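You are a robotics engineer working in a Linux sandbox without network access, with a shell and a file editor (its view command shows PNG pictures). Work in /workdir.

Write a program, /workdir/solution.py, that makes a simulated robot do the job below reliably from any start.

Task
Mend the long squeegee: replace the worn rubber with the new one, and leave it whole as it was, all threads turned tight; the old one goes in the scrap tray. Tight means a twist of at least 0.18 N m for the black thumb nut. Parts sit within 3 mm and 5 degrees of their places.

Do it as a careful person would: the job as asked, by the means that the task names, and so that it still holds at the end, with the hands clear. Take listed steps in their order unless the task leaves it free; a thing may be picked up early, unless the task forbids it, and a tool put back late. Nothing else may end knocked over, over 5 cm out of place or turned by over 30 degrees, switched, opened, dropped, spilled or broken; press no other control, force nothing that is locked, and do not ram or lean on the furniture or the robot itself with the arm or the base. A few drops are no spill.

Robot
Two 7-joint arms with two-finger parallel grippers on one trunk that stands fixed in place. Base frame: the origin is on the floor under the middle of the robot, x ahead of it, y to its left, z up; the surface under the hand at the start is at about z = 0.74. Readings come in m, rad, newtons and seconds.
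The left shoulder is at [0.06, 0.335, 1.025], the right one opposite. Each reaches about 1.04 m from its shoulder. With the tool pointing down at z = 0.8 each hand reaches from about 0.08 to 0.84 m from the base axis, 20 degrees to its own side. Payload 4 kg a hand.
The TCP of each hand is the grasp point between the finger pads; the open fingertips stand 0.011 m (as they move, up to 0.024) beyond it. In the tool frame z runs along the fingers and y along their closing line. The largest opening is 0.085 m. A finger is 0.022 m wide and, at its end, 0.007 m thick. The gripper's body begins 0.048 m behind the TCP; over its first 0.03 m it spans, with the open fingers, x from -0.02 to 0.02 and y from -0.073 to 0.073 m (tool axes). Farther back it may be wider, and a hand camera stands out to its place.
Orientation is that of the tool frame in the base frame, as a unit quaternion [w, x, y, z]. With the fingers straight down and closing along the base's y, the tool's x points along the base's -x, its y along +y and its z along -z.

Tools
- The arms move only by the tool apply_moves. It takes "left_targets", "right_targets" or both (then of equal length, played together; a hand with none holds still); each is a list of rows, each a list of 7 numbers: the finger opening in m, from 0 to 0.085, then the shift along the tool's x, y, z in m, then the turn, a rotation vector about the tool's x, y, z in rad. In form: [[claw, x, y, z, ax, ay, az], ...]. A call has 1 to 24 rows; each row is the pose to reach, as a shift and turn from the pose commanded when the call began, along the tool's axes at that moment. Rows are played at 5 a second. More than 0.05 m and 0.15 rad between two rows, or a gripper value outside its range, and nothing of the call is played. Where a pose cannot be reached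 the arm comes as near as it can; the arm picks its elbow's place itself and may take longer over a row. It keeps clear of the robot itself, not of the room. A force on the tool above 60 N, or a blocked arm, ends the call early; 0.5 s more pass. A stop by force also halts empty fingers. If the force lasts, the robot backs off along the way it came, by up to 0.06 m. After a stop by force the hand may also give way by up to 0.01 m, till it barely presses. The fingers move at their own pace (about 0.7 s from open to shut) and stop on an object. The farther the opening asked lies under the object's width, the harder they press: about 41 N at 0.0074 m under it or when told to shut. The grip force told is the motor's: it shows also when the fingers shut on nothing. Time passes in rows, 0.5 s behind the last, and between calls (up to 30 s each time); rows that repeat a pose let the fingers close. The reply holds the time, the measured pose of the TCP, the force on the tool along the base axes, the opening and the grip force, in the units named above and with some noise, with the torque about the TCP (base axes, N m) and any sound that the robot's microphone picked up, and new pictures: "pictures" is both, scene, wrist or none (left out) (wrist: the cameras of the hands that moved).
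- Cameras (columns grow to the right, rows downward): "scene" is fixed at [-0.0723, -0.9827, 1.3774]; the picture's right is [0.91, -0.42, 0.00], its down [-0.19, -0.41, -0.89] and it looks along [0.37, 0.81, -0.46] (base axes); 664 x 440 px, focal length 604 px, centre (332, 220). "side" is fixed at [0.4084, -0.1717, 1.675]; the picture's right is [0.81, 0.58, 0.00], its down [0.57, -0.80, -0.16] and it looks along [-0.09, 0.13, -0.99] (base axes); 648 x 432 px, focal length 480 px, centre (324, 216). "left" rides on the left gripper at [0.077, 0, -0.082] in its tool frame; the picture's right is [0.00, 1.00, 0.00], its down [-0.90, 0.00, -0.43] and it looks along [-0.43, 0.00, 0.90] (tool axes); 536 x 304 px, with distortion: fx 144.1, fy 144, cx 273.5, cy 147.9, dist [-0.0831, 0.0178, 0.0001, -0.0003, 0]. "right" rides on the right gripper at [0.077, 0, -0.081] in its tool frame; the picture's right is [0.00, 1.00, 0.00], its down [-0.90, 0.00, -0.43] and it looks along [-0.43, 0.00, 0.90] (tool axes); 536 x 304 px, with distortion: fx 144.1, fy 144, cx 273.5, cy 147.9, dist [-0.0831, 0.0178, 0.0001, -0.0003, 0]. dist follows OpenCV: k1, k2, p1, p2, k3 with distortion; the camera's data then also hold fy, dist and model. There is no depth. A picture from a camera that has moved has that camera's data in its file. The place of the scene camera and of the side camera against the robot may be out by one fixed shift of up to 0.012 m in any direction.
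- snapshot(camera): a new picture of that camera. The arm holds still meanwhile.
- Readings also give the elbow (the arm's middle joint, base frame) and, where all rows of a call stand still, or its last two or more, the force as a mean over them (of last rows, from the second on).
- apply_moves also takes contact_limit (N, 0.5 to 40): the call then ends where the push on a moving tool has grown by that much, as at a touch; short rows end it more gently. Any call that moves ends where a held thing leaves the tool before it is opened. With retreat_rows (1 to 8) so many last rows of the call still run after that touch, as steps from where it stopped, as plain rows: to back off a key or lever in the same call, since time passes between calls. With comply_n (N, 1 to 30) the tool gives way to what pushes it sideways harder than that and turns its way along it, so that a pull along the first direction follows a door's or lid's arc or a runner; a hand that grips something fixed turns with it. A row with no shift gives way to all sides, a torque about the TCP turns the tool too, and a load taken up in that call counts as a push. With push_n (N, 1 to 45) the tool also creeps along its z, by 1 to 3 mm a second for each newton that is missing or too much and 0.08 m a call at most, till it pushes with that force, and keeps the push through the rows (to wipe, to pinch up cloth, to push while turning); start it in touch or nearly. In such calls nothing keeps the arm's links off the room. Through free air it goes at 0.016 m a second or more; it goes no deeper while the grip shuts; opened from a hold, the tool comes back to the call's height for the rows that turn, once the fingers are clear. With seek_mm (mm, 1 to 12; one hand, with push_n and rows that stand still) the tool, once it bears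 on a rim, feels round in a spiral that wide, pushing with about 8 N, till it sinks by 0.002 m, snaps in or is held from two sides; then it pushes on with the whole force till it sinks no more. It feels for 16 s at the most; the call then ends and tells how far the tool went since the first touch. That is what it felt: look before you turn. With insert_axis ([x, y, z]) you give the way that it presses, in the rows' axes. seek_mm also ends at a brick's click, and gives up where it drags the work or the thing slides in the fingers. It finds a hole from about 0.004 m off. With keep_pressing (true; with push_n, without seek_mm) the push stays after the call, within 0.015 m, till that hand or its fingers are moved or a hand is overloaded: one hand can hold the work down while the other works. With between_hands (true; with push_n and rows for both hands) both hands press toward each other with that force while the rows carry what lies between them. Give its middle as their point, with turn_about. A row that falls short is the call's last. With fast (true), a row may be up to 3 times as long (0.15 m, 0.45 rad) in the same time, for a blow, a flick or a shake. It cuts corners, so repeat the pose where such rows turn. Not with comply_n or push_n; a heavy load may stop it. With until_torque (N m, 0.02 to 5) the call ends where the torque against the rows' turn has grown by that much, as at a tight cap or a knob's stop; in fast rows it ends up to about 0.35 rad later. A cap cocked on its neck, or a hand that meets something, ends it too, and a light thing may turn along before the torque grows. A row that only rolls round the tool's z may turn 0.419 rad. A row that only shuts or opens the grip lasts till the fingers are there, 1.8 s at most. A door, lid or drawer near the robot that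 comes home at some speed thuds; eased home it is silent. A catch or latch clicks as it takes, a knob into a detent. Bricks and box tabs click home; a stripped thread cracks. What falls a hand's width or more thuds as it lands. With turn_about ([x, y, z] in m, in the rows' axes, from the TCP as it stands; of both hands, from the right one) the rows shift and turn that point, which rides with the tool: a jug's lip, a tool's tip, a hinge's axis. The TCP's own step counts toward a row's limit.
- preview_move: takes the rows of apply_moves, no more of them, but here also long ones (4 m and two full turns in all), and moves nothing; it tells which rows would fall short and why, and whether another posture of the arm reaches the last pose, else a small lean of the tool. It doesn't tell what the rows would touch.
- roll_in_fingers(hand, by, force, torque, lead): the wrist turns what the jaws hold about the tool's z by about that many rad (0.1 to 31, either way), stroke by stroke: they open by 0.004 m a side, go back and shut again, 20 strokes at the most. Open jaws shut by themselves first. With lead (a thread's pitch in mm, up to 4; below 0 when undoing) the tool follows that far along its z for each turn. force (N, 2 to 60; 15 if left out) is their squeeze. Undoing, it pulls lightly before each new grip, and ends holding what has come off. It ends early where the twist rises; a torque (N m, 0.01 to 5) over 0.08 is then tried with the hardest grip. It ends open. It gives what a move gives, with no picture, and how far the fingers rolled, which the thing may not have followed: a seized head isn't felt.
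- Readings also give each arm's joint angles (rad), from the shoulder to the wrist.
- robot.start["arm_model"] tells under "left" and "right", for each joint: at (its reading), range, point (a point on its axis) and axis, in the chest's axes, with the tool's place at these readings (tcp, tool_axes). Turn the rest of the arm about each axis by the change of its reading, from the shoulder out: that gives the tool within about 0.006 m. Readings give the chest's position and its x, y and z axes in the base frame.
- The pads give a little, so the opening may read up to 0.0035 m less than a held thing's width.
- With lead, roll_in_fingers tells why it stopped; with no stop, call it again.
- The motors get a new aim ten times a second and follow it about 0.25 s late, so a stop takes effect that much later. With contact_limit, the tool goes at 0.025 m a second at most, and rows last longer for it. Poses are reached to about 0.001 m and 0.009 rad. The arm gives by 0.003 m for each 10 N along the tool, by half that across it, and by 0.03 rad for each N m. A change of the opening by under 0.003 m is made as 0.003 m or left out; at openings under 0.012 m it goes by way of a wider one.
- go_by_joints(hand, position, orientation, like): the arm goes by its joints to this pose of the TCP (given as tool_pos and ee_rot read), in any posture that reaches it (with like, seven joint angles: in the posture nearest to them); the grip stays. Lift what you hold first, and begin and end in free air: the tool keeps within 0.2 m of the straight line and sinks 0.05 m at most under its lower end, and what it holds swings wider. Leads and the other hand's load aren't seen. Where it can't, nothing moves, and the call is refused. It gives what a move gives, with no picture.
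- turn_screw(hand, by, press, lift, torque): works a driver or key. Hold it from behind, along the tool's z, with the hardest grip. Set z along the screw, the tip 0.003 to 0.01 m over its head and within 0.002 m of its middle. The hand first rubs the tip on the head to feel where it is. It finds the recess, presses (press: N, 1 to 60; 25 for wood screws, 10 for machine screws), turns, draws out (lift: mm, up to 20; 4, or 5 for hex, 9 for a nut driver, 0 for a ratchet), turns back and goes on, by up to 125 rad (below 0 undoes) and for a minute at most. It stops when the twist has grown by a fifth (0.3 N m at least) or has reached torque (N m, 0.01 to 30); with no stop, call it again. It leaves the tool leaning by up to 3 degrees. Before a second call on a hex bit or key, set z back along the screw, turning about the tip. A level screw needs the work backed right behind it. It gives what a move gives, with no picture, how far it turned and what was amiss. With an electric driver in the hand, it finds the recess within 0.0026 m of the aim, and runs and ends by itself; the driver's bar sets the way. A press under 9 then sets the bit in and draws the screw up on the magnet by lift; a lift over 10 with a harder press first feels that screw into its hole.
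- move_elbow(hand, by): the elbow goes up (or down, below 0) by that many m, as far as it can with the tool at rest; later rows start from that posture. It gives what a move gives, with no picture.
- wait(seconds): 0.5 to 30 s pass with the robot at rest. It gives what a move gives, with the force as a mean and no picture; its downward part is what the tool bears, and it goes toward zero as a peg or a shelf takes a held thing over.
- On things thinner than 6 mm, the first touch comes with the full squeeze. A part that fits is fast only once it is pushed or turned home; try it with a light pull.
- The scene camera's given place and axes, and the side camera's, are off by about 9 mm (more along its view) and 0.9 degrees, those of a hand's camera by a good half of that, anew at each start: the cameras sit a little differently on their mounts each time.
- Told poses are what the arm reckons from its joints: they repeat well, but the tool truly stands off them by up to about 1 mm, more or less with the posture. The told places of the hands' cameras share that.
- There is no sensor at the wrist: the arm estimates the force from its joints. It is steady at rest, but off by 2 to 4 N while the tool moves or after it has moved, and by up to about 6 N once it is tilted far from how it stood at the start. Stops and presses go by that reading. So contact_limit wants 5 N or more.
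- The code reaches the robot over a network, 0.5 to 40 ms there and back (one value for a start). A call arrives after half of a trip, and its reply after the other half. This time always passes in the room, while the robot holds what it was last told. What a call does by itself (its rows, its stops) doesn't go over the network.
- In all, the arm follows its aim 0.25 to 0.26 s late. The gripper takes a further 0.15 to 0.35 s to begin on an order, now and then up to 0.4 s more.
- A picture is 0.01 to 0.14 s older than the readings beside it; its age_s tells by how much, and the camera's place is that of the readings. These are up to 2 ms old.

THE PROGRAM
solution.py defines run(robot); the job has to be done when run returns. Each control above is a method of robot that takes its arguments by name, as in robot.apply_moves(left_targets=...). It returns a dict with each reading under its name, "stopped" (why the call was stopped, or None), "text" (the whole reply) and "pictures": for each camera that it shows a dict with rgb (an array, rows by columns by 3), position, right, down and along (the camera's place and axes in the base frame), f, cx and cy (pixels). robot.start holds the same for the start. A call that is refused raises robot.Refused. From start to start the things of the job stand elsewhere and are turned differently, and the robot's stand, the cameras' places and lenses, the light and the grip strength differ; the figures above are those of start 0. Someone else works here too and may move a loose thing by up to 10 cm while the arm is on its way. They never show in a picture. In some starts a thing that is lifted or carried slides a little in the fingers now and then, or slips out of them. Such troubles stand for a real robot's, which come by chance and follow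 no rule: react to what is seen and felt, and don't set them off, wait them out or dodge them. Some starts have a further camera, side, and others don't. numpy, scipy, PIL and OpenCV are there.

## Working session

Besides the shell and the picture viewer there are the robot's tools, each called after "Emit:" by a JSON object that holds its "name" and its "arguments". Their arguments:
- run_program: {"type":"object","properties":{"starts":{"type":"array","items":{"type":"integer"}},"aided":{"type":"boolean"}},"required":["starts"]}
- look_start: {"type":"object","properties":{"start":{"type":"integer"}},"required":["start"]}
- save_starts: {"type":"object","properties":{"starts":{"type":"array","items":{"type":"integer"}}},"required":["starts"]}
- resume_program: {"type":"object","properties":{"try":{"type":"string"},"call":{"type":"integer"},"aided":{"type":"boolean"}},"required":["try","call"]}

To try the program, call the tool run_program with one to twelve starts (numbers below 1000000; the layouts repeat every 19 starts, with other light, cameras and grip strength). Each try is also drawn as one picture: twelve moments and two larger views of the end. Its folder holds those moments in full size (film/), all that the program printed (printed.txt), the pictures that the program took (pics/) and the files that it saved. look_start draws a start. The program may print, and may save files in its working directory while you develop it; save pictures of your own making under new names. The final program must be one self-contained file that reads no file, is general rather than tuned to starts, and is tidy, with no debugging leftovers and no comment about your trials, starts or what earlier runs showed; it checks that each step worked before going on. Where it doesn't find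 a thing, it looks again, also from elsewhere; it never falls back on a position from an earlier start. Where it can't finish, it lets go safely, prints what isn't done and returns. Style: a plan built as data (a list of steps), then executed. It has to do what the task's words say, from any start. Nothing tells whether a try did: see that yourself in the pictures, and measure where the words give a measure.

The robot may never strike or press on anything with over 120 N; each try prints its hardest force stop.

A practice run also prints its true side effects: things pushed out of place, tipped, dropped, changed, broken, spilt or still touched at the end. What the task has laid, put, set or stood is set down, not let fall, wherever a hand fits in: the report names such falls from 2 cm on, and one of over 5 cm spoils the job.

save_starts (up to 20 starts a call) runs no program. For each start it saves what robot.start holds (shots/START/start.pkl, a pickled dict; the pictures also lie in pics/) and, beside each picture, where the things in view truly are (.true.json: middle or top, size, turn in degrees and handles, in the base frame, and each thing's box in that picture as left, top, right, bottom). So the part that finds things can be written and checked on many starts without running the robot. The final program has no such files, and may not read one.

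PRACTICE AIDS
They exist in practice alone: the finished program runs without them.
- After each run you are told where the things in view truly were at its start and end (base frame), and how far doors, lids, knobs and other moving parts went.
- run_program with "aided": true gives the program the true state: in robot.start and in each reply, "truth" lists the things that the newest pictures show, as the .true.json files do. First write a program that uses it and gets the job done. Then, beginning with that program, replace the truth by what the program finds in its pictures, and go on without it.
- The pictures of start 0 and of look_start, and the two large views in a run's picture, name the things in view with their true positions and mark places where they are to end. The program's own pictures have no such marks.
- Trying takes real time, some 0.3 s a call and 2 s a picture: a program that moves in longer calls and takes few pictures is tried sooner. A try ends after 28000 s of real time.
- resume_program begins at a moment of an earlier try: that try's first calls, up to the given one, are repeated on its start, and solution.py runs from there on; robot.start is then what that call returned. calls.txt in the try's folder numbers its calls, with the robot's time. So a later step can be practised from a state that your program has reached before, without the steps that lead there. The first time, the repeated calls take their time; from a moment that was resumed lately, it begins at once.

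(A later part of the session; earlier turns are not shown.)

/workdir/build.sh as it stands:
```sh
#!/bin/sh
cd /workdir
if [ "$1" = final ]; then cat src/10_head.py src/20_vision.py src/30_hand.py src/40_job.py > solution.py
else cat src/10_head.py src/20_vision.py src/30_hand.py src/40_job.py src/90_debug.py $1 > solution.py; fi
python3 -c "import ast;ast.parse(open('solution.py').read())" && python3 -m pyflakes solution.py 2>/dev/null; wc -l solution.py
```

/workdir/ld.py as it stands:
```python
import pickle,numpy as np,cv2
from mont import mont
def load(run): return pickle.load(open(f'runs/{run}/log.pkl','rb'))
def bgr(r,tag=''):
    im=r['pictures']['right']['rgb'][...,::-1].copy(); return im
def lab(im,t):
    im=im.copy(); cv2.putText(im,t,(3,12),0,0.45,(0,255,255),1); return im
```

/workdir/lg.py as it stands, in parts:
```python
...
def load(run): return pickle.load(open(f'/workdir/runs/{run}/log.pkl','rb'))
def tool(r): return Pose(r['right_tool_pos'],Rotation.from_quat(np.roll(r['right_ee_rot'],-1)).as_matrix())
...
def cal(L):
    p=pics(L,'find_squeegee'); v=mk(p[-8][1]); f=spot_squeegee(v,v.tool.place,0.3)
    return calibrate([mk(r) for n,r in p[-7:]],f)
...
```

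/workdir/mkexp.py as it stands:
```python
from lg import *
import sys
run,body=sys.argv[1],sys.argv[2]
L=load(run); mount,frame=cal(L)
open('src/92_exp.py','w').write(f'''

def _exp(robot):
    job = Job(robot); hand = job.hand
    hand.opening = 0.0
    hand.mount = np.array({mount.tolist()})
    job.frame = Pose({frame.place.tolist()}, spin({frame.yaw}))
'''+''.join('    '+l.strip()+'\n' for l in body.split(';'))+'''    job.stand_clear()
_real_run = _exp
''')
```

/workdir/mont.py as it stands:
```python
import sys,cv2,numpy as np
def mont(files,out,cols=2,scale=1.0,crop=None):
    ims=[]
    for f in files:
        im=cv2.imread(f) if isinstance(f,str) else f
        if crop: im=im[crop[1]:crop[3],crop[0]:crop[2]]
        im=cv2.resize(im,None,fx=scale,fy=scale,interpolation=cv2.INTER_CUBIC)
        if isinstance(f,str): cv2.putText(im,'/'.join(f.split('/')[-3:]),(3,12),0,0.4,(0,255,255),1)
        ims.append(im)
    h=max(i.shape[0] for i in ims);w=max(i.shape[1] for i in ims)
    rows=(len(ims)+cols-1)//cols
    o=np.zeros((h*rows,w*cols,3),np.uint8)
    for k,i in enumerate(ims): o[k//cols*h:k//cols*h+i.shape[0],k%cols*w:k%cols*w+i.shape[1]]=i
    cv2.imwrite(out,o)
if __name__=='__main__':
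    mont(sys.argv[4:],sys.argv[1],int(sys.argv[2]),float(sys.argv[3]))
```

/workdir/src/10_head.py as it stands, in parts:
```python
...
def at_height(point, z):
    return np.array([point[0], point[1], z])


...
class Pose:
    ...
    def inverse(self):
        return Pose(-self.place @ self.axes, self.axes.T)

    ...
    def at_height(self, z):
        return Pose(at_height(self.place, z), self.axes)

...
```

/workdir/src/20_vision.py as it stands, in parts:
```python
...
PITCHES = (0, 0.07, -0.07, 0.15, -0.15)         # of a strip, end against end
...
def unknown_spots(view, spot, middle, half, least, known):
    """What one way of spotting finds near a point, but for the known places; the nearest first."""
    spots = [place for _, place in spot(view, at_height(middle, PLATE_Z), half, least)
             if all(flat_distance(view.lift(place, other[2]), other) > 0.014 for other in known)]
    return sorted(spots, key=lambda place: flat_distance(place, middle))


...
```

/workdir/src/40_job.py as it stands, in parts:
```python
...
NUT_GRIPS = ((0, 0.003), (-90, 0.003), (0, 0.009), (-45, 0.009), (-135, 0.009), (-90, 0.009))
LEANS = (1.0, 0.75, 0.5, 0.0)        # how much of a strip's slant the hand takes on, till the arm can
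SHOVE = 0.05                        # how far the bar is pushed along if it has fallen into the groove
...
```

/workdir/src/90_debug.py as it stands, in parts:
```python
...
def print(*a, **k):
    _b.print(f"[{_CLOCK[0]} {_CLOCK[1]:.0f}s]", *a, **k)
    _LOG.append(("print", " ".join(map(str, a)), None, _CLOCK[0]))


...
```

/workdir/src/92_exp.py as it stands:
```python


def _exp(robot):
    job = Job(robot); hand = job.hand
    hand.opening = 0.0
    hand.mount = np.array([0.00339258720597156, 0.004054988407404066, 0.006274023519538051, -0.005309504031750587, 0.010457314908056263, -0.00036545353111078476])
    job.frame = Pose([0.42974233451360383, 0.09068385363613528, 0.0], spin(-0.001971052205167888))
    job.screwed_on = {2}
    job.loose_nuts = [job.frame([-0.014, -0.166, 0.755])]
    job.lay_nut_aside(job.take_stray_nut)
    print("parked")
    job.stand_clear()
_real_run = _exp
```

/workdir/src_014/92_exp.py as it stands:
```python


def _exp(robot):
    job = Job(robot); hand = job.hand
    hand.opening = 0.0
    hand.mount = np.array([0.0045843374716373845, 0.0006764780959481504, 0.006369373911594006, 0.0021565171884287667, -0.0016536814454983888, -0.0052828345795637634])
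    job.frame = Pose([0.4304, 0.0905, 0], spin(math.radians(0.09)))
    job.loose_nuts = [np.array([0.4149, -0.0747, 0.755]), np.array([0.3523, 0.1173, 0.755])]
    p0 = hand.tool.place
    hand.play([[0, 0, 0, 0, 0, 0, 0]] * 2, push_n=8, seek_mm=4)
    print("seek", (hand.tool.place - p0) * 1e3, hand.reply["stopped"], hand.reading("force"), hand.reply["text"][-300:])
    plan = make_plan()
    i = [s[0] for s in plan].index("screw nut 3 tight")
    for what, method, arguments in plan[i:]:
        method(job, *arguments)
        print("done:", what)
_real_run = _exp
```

```bash
cd /workdir && grep -a -v '^\.\.\.' runs/030_start33/printed.txt | cut -c1-200 && python3 - <<'E'
from lg import *
L=load('030_start33'); mount,frame=cal(load('022_start33'))
for k,kw,r,n in L:
    if k=='print': continue
    st=[s for s in r['stack'] if s not in('play','go','go_to_height')]
    if r['pictures'] or st[0]=='set_fingers' and ('grasp' in st or 'pull_out' in st or 'release' in st):
        print(n,'/'.join(st[:3]),np.round(frame.inverse()(tool(r).place)*1e3),r['right_width'],[(np.round(frame.inverse()(x['centre'])*1e3).tolist(),x['tilt']) for x in r.get('truth') or [] if 'thumb nut' in x['name'] and abs(frame.inverse()(x['centre'])[1])<0.16 and x['centre'][2]<0.7855+0.02*(abs(frame.inverse()(x['centre'])[0])>0.01)] if r['pictures'] else '')
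E
```

```text
[34 813s]    stray [-44.8  10.9 757.6] None
[77 892s]    stray [-71.8  12.  751.6] None
[126 959s]    stray [ 57.4 -71.7 787. ] 0.009
[200 1059s]    stray [ 56.7 -69.4 788.5] 0.0055
[226 1090s] parked
['parked']
5 look/look/look_from [-27.   9. 850.] 0.0852 [([-47.0, 16.0, 752.0], 90)]
7 look/look/look_from [-26.   7. 851.] 0.0852 [([-47.0, 16.0, 752.0], 90)]
9 look/look/look_from [-60.   0. 970.] 0.0852 [([-47.0, 16.0, 752.0], 90)]
11 look/look/look_from [-31. 130. 910.] 0.0852 [([-47.0, 16.0, 752.0], 90)]
13 look/look/look_from [ -30. -130.  910.] 0.0852 [([-47.0, 16.0, 752.0], 90)]
15 look/look/look_from [ 39.  -0. 880.] 0.0852 [([-47.0, 16.0, 752.0], 90)]
17 look/look/look_from [-12. 111. 850.] 0.0852 [([-47.0, 16.0, 752.0], 90)]
19 look/look/look_from [-12. 111. 851.] 0.0852 [([-47.0, 16.0, 752.0], 90)]
21 look/look/look_from [ 87. 114. 850.] 0.0852 [([-47.0, 16.0, 752.0], 90)]
23 look/look/look_from [ 87. 113. 850.] 0.0852 [([-47.0, 16.0, 752.0], 90)]
25 look/look/look_from [-130.   80.  920.] 0.0852 [([-47.0, 16.0, 752.0], 90)]
28 look/look/look_from [-130.  -80.  920.] 0.0852 [([-47.0, 16.0, 752.0], 90)]
30 look/look/look_from [-100.   -0.  920.] 0.0852 [([-47.0, 16.0, 752.0], 90)]
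32 look/look/look_from [-45.  11. 850.] 0.0852 [([-47.0, 16.0, 752.0], 90)]
34 look/look/look_from [-45.  11. 850.] 0.0852 [([-47.0, 16.0, 752.0], 90)]
35 set_fingers/open_up/hover [-45.  11. 850.] 0.0432 
42 set_fingers/grasp/pull_out [-48.  11. 765.] 0.0147 
44 set_fingers/pull_out/take_stray_nut [-70.  10. 763.] 0.0432 
48 look/look/look_from [-45.  11. 849.] 0.0852 [([-71.0, 9.0, 752.0], 90)]
50 look/look/look_from [-45.  11. 850.] 0.0852 [([-71.0, 9.0, 752.0], 90)]
52 look/look/look_from [-60.   0. 970.] 0.0852 [([-71.0, 9.0, 752.0], 90)]
54 look/look/look_from [-30. 130. 910.] 0.0852 [([-71.0, 9.0, 752.0], 90)]
56 look/look/look_from [ -30. -130.  910.] 0.0852 [([-71.0, 9.0, 752.0], 90)]
58 look/look/look_from [ 40.   0. 880.] 0.0852 [([-71.0, 9.0, 752.0], 90)]
60 look/look/look_from [-12. 111. 850.] 0.0852 [([-71.0, 9.0, 752.0], 90)]
62 look/look/look_from [-12. 111. 850.] 0.0852 [([-71.0, 9.0, 752.0], 90)]
64 look/look/look_from [ 86. 113. 850.] 0.0852 [([-71.0, 9.0, 752.0], 90)]
66 look/look/look_from [ 86. 113. 850.] 0.0852 [([-71.0, 9.0, 752.0], 90)]
68 look/look/look_from [-130.   80.  920.] 0.0852 [([-71.0, 9.0, 752.0], 90)]
71 look/look/look_from [-131.  -80.  920.] 0.0852 [([-71.0, 9.0, 752.0], 90)]
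73 look/look/look_from [-100.   -0.  920.] 0.0852 [([-71.0, 9.0, 752.0], 90)]
75 look/look/look_from [-72.  12. 850.] 0.0852 [([-71.0, 9.0, 752.0], 90)]
77 look/look/look_from [-72.  12. 850.] 0.0852 [([-71.0, 9.0, 752.0], 90)]
90 set_fingers/grasp/grip_loose_nut [-72.  12. 765.] 0.0147 
95 set_fingers/release/set_down [ 58. -69. 797.] 0.0252 
113 set_fingers/grasp/tip_nut [ 59. -88. 795.] 0.024 
119 set_fingers/release/set_down [ 58. -61. 800.] 0.0351 
124 look/look/look_from [ 58. -62. 849.] 0.0852 [([57.0, -73.0, 780.0], 180)]
126 look/look/look_from [ 58. -62. 850.] 0.0852 [([57.0, -73.0, 780.0], 180)]
143 set_fingers/grasp/grip_loose_nut [ 58. -71. 797.] 0.024 
148 set_fingers/release/set_down [ 59. -70. 797.] 0.0351 
168 set_fingers/grasp/tip_nut [ 58. -83. 794.] 0.024 
174 set_fingers/release/set_down [ 58. -56. 800.] 0.0351 
187 set_fingers/grasp/tip_nut [ 58. -88. 794.] 0.024 
192 set_fingers/release/set_down [ 58. -61. 799.] 0.0351 
198 look/look/look_from [ 58. -61. 849.] 0.0852 [([57.0, -70.0, 780.0], 0)]
200 look/look/look_from [ 58. -61. 850.] 0.0852 [([57.0, -70.0, 780.0], 0)]
217 set_fingers/grasp/grip_loose_nut [ 57. -69. 797.] 0.024 
220 look/look/park_nut [ 56. -69. 822.] 0.024 [([57.0, -70.0, 805.0], 1)]
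225 set_fingers/release/set_down [   3. -219.  764.] 0.0348 
```

```bash
cd /workdir && PARK=$(python3 - <<'E'
from lg import *
L=load('022_start40')
print([at_height(tool(r).place,0.755).round(4).tolist() for k,kw,r,n in L if r and n<214 and r['stack'][:3]==['play','set_fingers','release'] and 'park_nut' in r['stack']])
E
) && echo $PARK && python3 mkexp.py 022_start40 "job.screwed_on = set(); job.loose_nuts = [np.array(p) for p in $PARK]; job.lay_nut_aside(job.take_stray_nut); print('parked')" && ./build.sh src/92_exp.py
```

```text
[]
1624 solution.py
```

Emit:
{"name": "resume_program", "arguments": {"try": "022_start40", "call": 214, "aided": true}}

```text
start 40: the program ran to its end; ended at 491 s after 35 calls; force stops 0; side effects: none; picture: runs/031_start40/film.png
truly, at the start (base frame, m): new rubber middle [0.358, 0.094, 0.744], turned 2.0 degrees; clamp bar middle [0.43, -0.11, 0.775], turned -90.0 degrees; black thumb nut middle [0.43, -0.04, 0.786], turned -90.0 degrees; black thumb nut middle [0.43, -0.11, 0.786], turned -90.0 degrees; black thumb nut middle [0.43, -0.18, 0.786], turned -90.0 degrees; worn rubber middle [0.419, -0.11, 0.766], turned -90.0 degrees; scrap top [0.267, -0.195, 0.744], turned -94.0 degrees; green bundle middle [0.415, -0.45, 0.748], turned 0.0 degrees; long squeegee middle [0.463, -0.11, 0.768], turned -90.0 degrees; orange bundle middle [0.415, -0.525, 0.748], turned 0.0 degrees; squeegee leaflet middle [0.706, -0.136, 0.873], turned -86.0 degrees; red frame clip middle [0.324, 0.265, 0.748], turned -90.0 degrees; yellow mesh panel middle [0.465, 0.263, 0.75], turned 0.0 degrees; scrap tray middle [0.267, -0.195, 0.752], turned -94.0 degrees; red frame clip middle [0.256, 0.265, 0.748],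 turned -90.0 degrees; white sample box left back ear middle [0.503, -0.607, 0.741], turned to 0.0 degrees (shut 90.0, open 0.0)
truly, at the end (base frame, m): 
truly, parts that move: white sample box left back ear turns from 90 (shut) to 0 (open) degrees: 0 at the start, 0 to 0 on the way, 0 at the end; white sample box left side turns from 90 (shut) to 0 (open) degrees: 0 at the start, 0 to 0 on the way, 0 at the end; white sample box left lid wing turns from 90 (shut) to 0 (open) degrees: 0 at the start, 0 to 0 on the way, 0 at the end; white sample box left front ear turns from 90 (shut) to 0 (open) degrees: -0 at the start, -0 to -0 on the way, -0 at the end
...........................................................................................................................................................................................................................................................................................................................................................................................................................................................................................................................................................................................................................................................................................................................................................................................................................................................................................................................................................................................................................................................................................................................................................................................................................................................................................................................................................................................................................................................................................................................................................................................................................................................................................................................................................................................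.............................................................................................................................................................................................................................................................................................................................................................................................................................................................................................................................................................................................................................................................................................................................................................................................
['parked']
```

```bash
cd /workdir && grep -a -v '^\.\.\.' runs/031_start40/printed.txt | cut -c1-200; PARK=$(python3 - <<'E'
from lg import *
L=load('022_start40')
print([at_height(tool(r).place,0.755).round(4).tolist() for k,kw,r,n in L if r and n<214 and 'set_fingers' in r['stack'] and 'release' in r['stack'] and 'park_nut' in r['stack']])
E
) && echo $PARK && python3 mkexp.py 022_start40 "job.screwed_on = set(); job.loose_nuts = [np.array(p) for p in $PARK]; job.lay_nut_aside(job.take_stray_nut); print('parked')" && ./build.sh src/92_exp.py; grep -a -v '^\.\.\.' runs/022_start40/printed.txt | cut -c1-160 | head -20
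```

```text
[7 457s]    stray [-81.5  53.7 755.1] 0.0055
[33 488s] parked
['parked']
[[0.352, -0.1789, 0.755], [0.3493, -0.0565, 0.755]]
1624 solution.py
[5 26s] Done: get the arms ready
[27 56s] Done: find the squeegee
[31 67s] Done: find the new rubber
[34 69s] Done: find the scrap tray
[90 188s] Done: unscrew nut 1
[99 201s] Done: lay nut 1 aside
[149 313s] Done: unscrew nut 2
[158 326s] Done: lay nut 2 aside
[208 440s] Done: unscrew nut 3
[213 446s]    DROP nut [-54.  91. 824.] 0.0
[214 447s] Trying again: the nut slipped out of the fingers.
[261 558s]    stray [-45.   21.1 758.1] None
[310 668s] Could not lay nut 3 aside: the nut is nowhere to be seen.
[310 668s] Not done: lay nut 3 aside; take off the clamp bar; put the worn rubber in the scrap tray; fit the new rubber; put back the clamp bar; screw nut 3 on 
['Could not lay nut 3 aside: the nut is nowhere to be seen.']
```

Emit:
{"name": "resume_program", "arguments": {"try": "022_start40", "call": 214, "aided": true}}

```text
start 40: the program ran to its end; ended at 606 s after 117 calls; force stops 0; side effects: none; picture: runs/032_start40/film.png
truly, at the start (base frame, m): new rubber middle [0.358, 0.094, 0.744], turned 2.0 degrees; clamp bar middle [0.43, -0.11, 0.775], turned -90.0 degrees; black thumb nut middle [0.43, -0.04, 0.786], turned -90.0 degrees; black thumb nut middle [0.43, -0.11, 0.786], turned -90.0 degrees; black thumb nut middle [0.43, -0.18, 0.786], turned -90.0 degrees; worn rubber middle [0.419, -0.11, 0.766], turned -90.0 degrees; scrap top [0.267, -0.195, 0.744], turned -94.0 degrees; green bundle middle [0.415, -0.45, 0.748], turned 0.0 degrees; long squeegee middle [0.463, -0.11, 0.768], turned -90.0 degrees; orange bundle middle [0.415, -0.525, 0.748], turned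 0.0 degrees; squeegee leaflet middle [0.706, -0.136, 0.873], turned -86.0 degrees; red frame clip middle [0.324, 0.265, 0.748], turned -90.0 degrees; yellow mesh panel middle [0.465, 0.263, 0.75], turned 0.0 degrees; scrap tray middle [0.267, -0.195, 0.752], turned -94.0 degrees; red frame clip middle [0.256, 0.265, 0.748], turned -90.0 degrees; white sample box left back ear middle [0.503, -0.607, 0.741], turned to 0.0 degrees (shut 90.0, open 0.0)
truly, at the end (base frame, m): new rubber middle [0.358, 0.094, 0.744], turned 2.0 degrees; clamp bar middle [0.429, -0.109, 0.775], turned -90.0 degrees; black thumb nut middle [0.433, -0.277, 0.747], turned -68.0 degrees; black thumb nut middle [0.336, -0.057, 0.747], turned -66.0 degrees; black thumb nut middle [0.352, -0.179, 0.747], turned -125.0 degrees; worn rubber middle [0.418, -0.11, 0.766], turned -90.0 degrees; scrap top [0.267, -0.195, 0.744], turned -94.0 degrees; corner pin middle [0.285, 0.463, 0.76], turned -90.0 degrees; corner pin middle [0.285, 0.419, 0.76], turned -90.0 degrees; long frame bar middle [0.457, 0.64, 0.75], turned 0.0 degrees; short frame bar middle [0.307, 0.7, 0.75], turned -90.0 degrees; red frame clip middle [0.324, 0.325, 0.748], turned -90.0 degrees; long frame bar middle [0.457, 0.692, 0.75], turned 0.0 degrees; short frame bar middle [0.255, 0.7, 0.75], turned -90.0 degrees; red frame clip middle [0.256, 0.325, 0.748], turned -90.0 degrees; red frame clip middle [0.324, 0.265, 0.748], turned -90.0 degrees
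truly, parts that move: white sample box left back ear turns from 90 (shut) to 0 (open) degrees: 0 at the start, 0 to 0 on the way, 0 at the end
...............................................................................................................................................................................................................................................................................................................................................................................................................................................................................................................................................................................................................................................................................................................................................................................................................................................................................................................................................................................................................................................................................................................................................................................................................................................................................................................................................................................................................................................................................................................................................................................................................................................................................................................................................................................................................................................................................................................................................................................................................................................................................................................................................................................................................................................................................................................................................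.........................................................................................................................................................................................................................................
['parked']
```

```bash
cd /workdir && grep -a -v '^\.\.\.' runs/032_start40/printed.txt | cut -c1-200; python3 - <<'E'
from lg import *
L=load('032_start40'); mount,frame=cal(load('022_start40'))
last=None
for k,kw,r,n in L:
    if k=='print': continue
    st=[s for s in r['stack'] if s not in('play','go','go_to_height')]
    if r['pictures']:
        now=[(np.round(frame.inverse()(x['centre'])*1e3).tolist(),x['tilt']) for x in r.get('truth') or [] if 'thumb nut' in x['name']]
        if now!=last: print(n,now)
        last=now
    elif st[0]=='set_fingers' and ('grasp' in st or 'pull_out' in st or 'release' in st):
        print(n,'/'.join(st[:3]),np.round(frame.inverse()(tool(r).place)*1e3),r['right_width'])
E
```

```text
[13 467s]    stray [-42.3  41.9 755.6] 0.009
[29 490s]    stray [-64.9  42.  754.5] 0.009
[98 582s]    stray [ 58.5 -70.9 787.9] 0.0055
[115 603s] parked
['parked']
5 []
14 set_fingers/open_up/hover [-46.  40. 850.] 0.0428
21 set_fingers/grasp/pull_out [-48.  42. 764.] 0.0239
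23 set_fingers/pull_out/take_stray_nut [-70.  42. 764.] 0.0431
27 [([-65.0, 42.0, 747.0], 180), ([-94.0, 53.0, 747.0], 0), ([-78.0, -69.0, 747.0], 0)]
45 set_fingers/grasp/grip_loose_nut [-64.  42. 764.] 0.0239
51 set_fingers/release/set_down [ 58. -70. 797.] 0.0352
65 set_fingers/grasp/tip_nut [ 58. -82. 794.] 0.0239
71 set_fingers/release/set_down [ 58. -56. 799.] 0.0352
85 set_fingers/grasp/tip_nut [ 58. -88. 794.] 0.0239
91 set_fingers/release/set_down [ 59. -61. 799.] 0.0352
96 [([59.0, -70.0, 780.0], 0), ([-94.0, 53.0, 747.0], 0), ([-78.0, -69.0, 747.0], 0)]
106 set_fingers/grasp/grip_loose_nut [ 59. -71. 797.] 0.0239
109 [([59.0, -71.0, 806.0], 0), ([-94.0, 53.0, 747.0], 0), ([-78.0, -69.0, 747.0], 0)]
114 set_fingers/release/set_down [   3. -168.  764.] 0.0348
```

```bash
cd /workdir && cp -r src src_before_final && python3 - <<'E'
import re
p='src/40_job.py'; s=open(p).read()
s=''.join(l for l in s.splitlines(True) if '# DEBUG' not in l)
open(p,'w').write(s)
E
./build.sh final; awk 'length>120{print FILENAME":"FNR": "length": "$0}' src/[1-4]*.py; python3 - <<'E'
import ast,re
s=open('/workdir/solution.py').read(); t=ast.parse(s)
names=set()
for n in ast.walk(t):
    if isinstance(n,(ast.FunctionDef,ast.ClassDef)): names.add(n.name)
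for n in t.body:
    if isinstance(n,ast.Assign):
        for x in n.targets:
            if isinstance(x,ast.Name): names.add(x.id)
print('used once:',[n for n in names if len(re.findall(r'\b'+n+r'\b',s))<2])
E
grep -n -i -E 'trial|start[s ]*[0-9]|debug|earlier|\bruns?\b|truth|open\(' solution.py
```

```text
1560 solution.py
src/20_vision.py:300: 126: SLANTS = sorted(itertools.product(PITCHES, (0, 0.25, -0.25, 0.5, -0.5)), key=lambda slant: math.hypot(3 * slant[0], slant[1]))
src/40_job.py:539: 122:             for spot in filter(self.may_work_at, unknown_spots(views[-1], spot_nuts, near, 0.33, 0.25, known + examined)):
used once: ['run', '__matmul__', '__call__']
1544:def run(robot):
```

```bash
cd /workdir && python3 - <<'E'
p='src/20_vision.py'; s=open(p).read()
s=s.replace('''SLANTS = sorted(itertools.product(PITCHES, (0, 0.25, -0.25, 0.5, -0.5)), key=lambda slant: math.hypot(3 * slant[0], slant[1]))
''','''ROLLS = (0, 0.25, -0.25, 0.5, -0.5)             # and side against side
SLANTS = sorted(itertools.product(PITCHES, ROLLS), key=lambda slant: math.hypot(3 * slant[0], slant[1]))
''')
open(p,'w').write(s)
p='src/40_job.py'; s=open(p).read()
s=s.replace('''            for spot in filter(self.may_work_at, unknown_spots(views[-1], spot_nuts, near, 0.33, 0.25, known + examined)):
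''','''            spots = unknown_spots(views[-1], spot_nuts, near, 0.33, 0.25, known + examined)
            for spot in filter(self.may_work_at, spots):
''')
s=s.replace("LEANS = (1.0, 0.75, 0.5, 0.0)        # how much of a strip's slant the hand takes on, till the arm can","LEANS = (1.0, 0.75, 0.5, 0.0)       # the shares of a strip's slant that the hand tries to take on")
open(p,'w').write(s)
E
./build.sh final; awk 'length>120' solution.py; cp solution.py final_v1.py
```

```text
1562 solution.py
```

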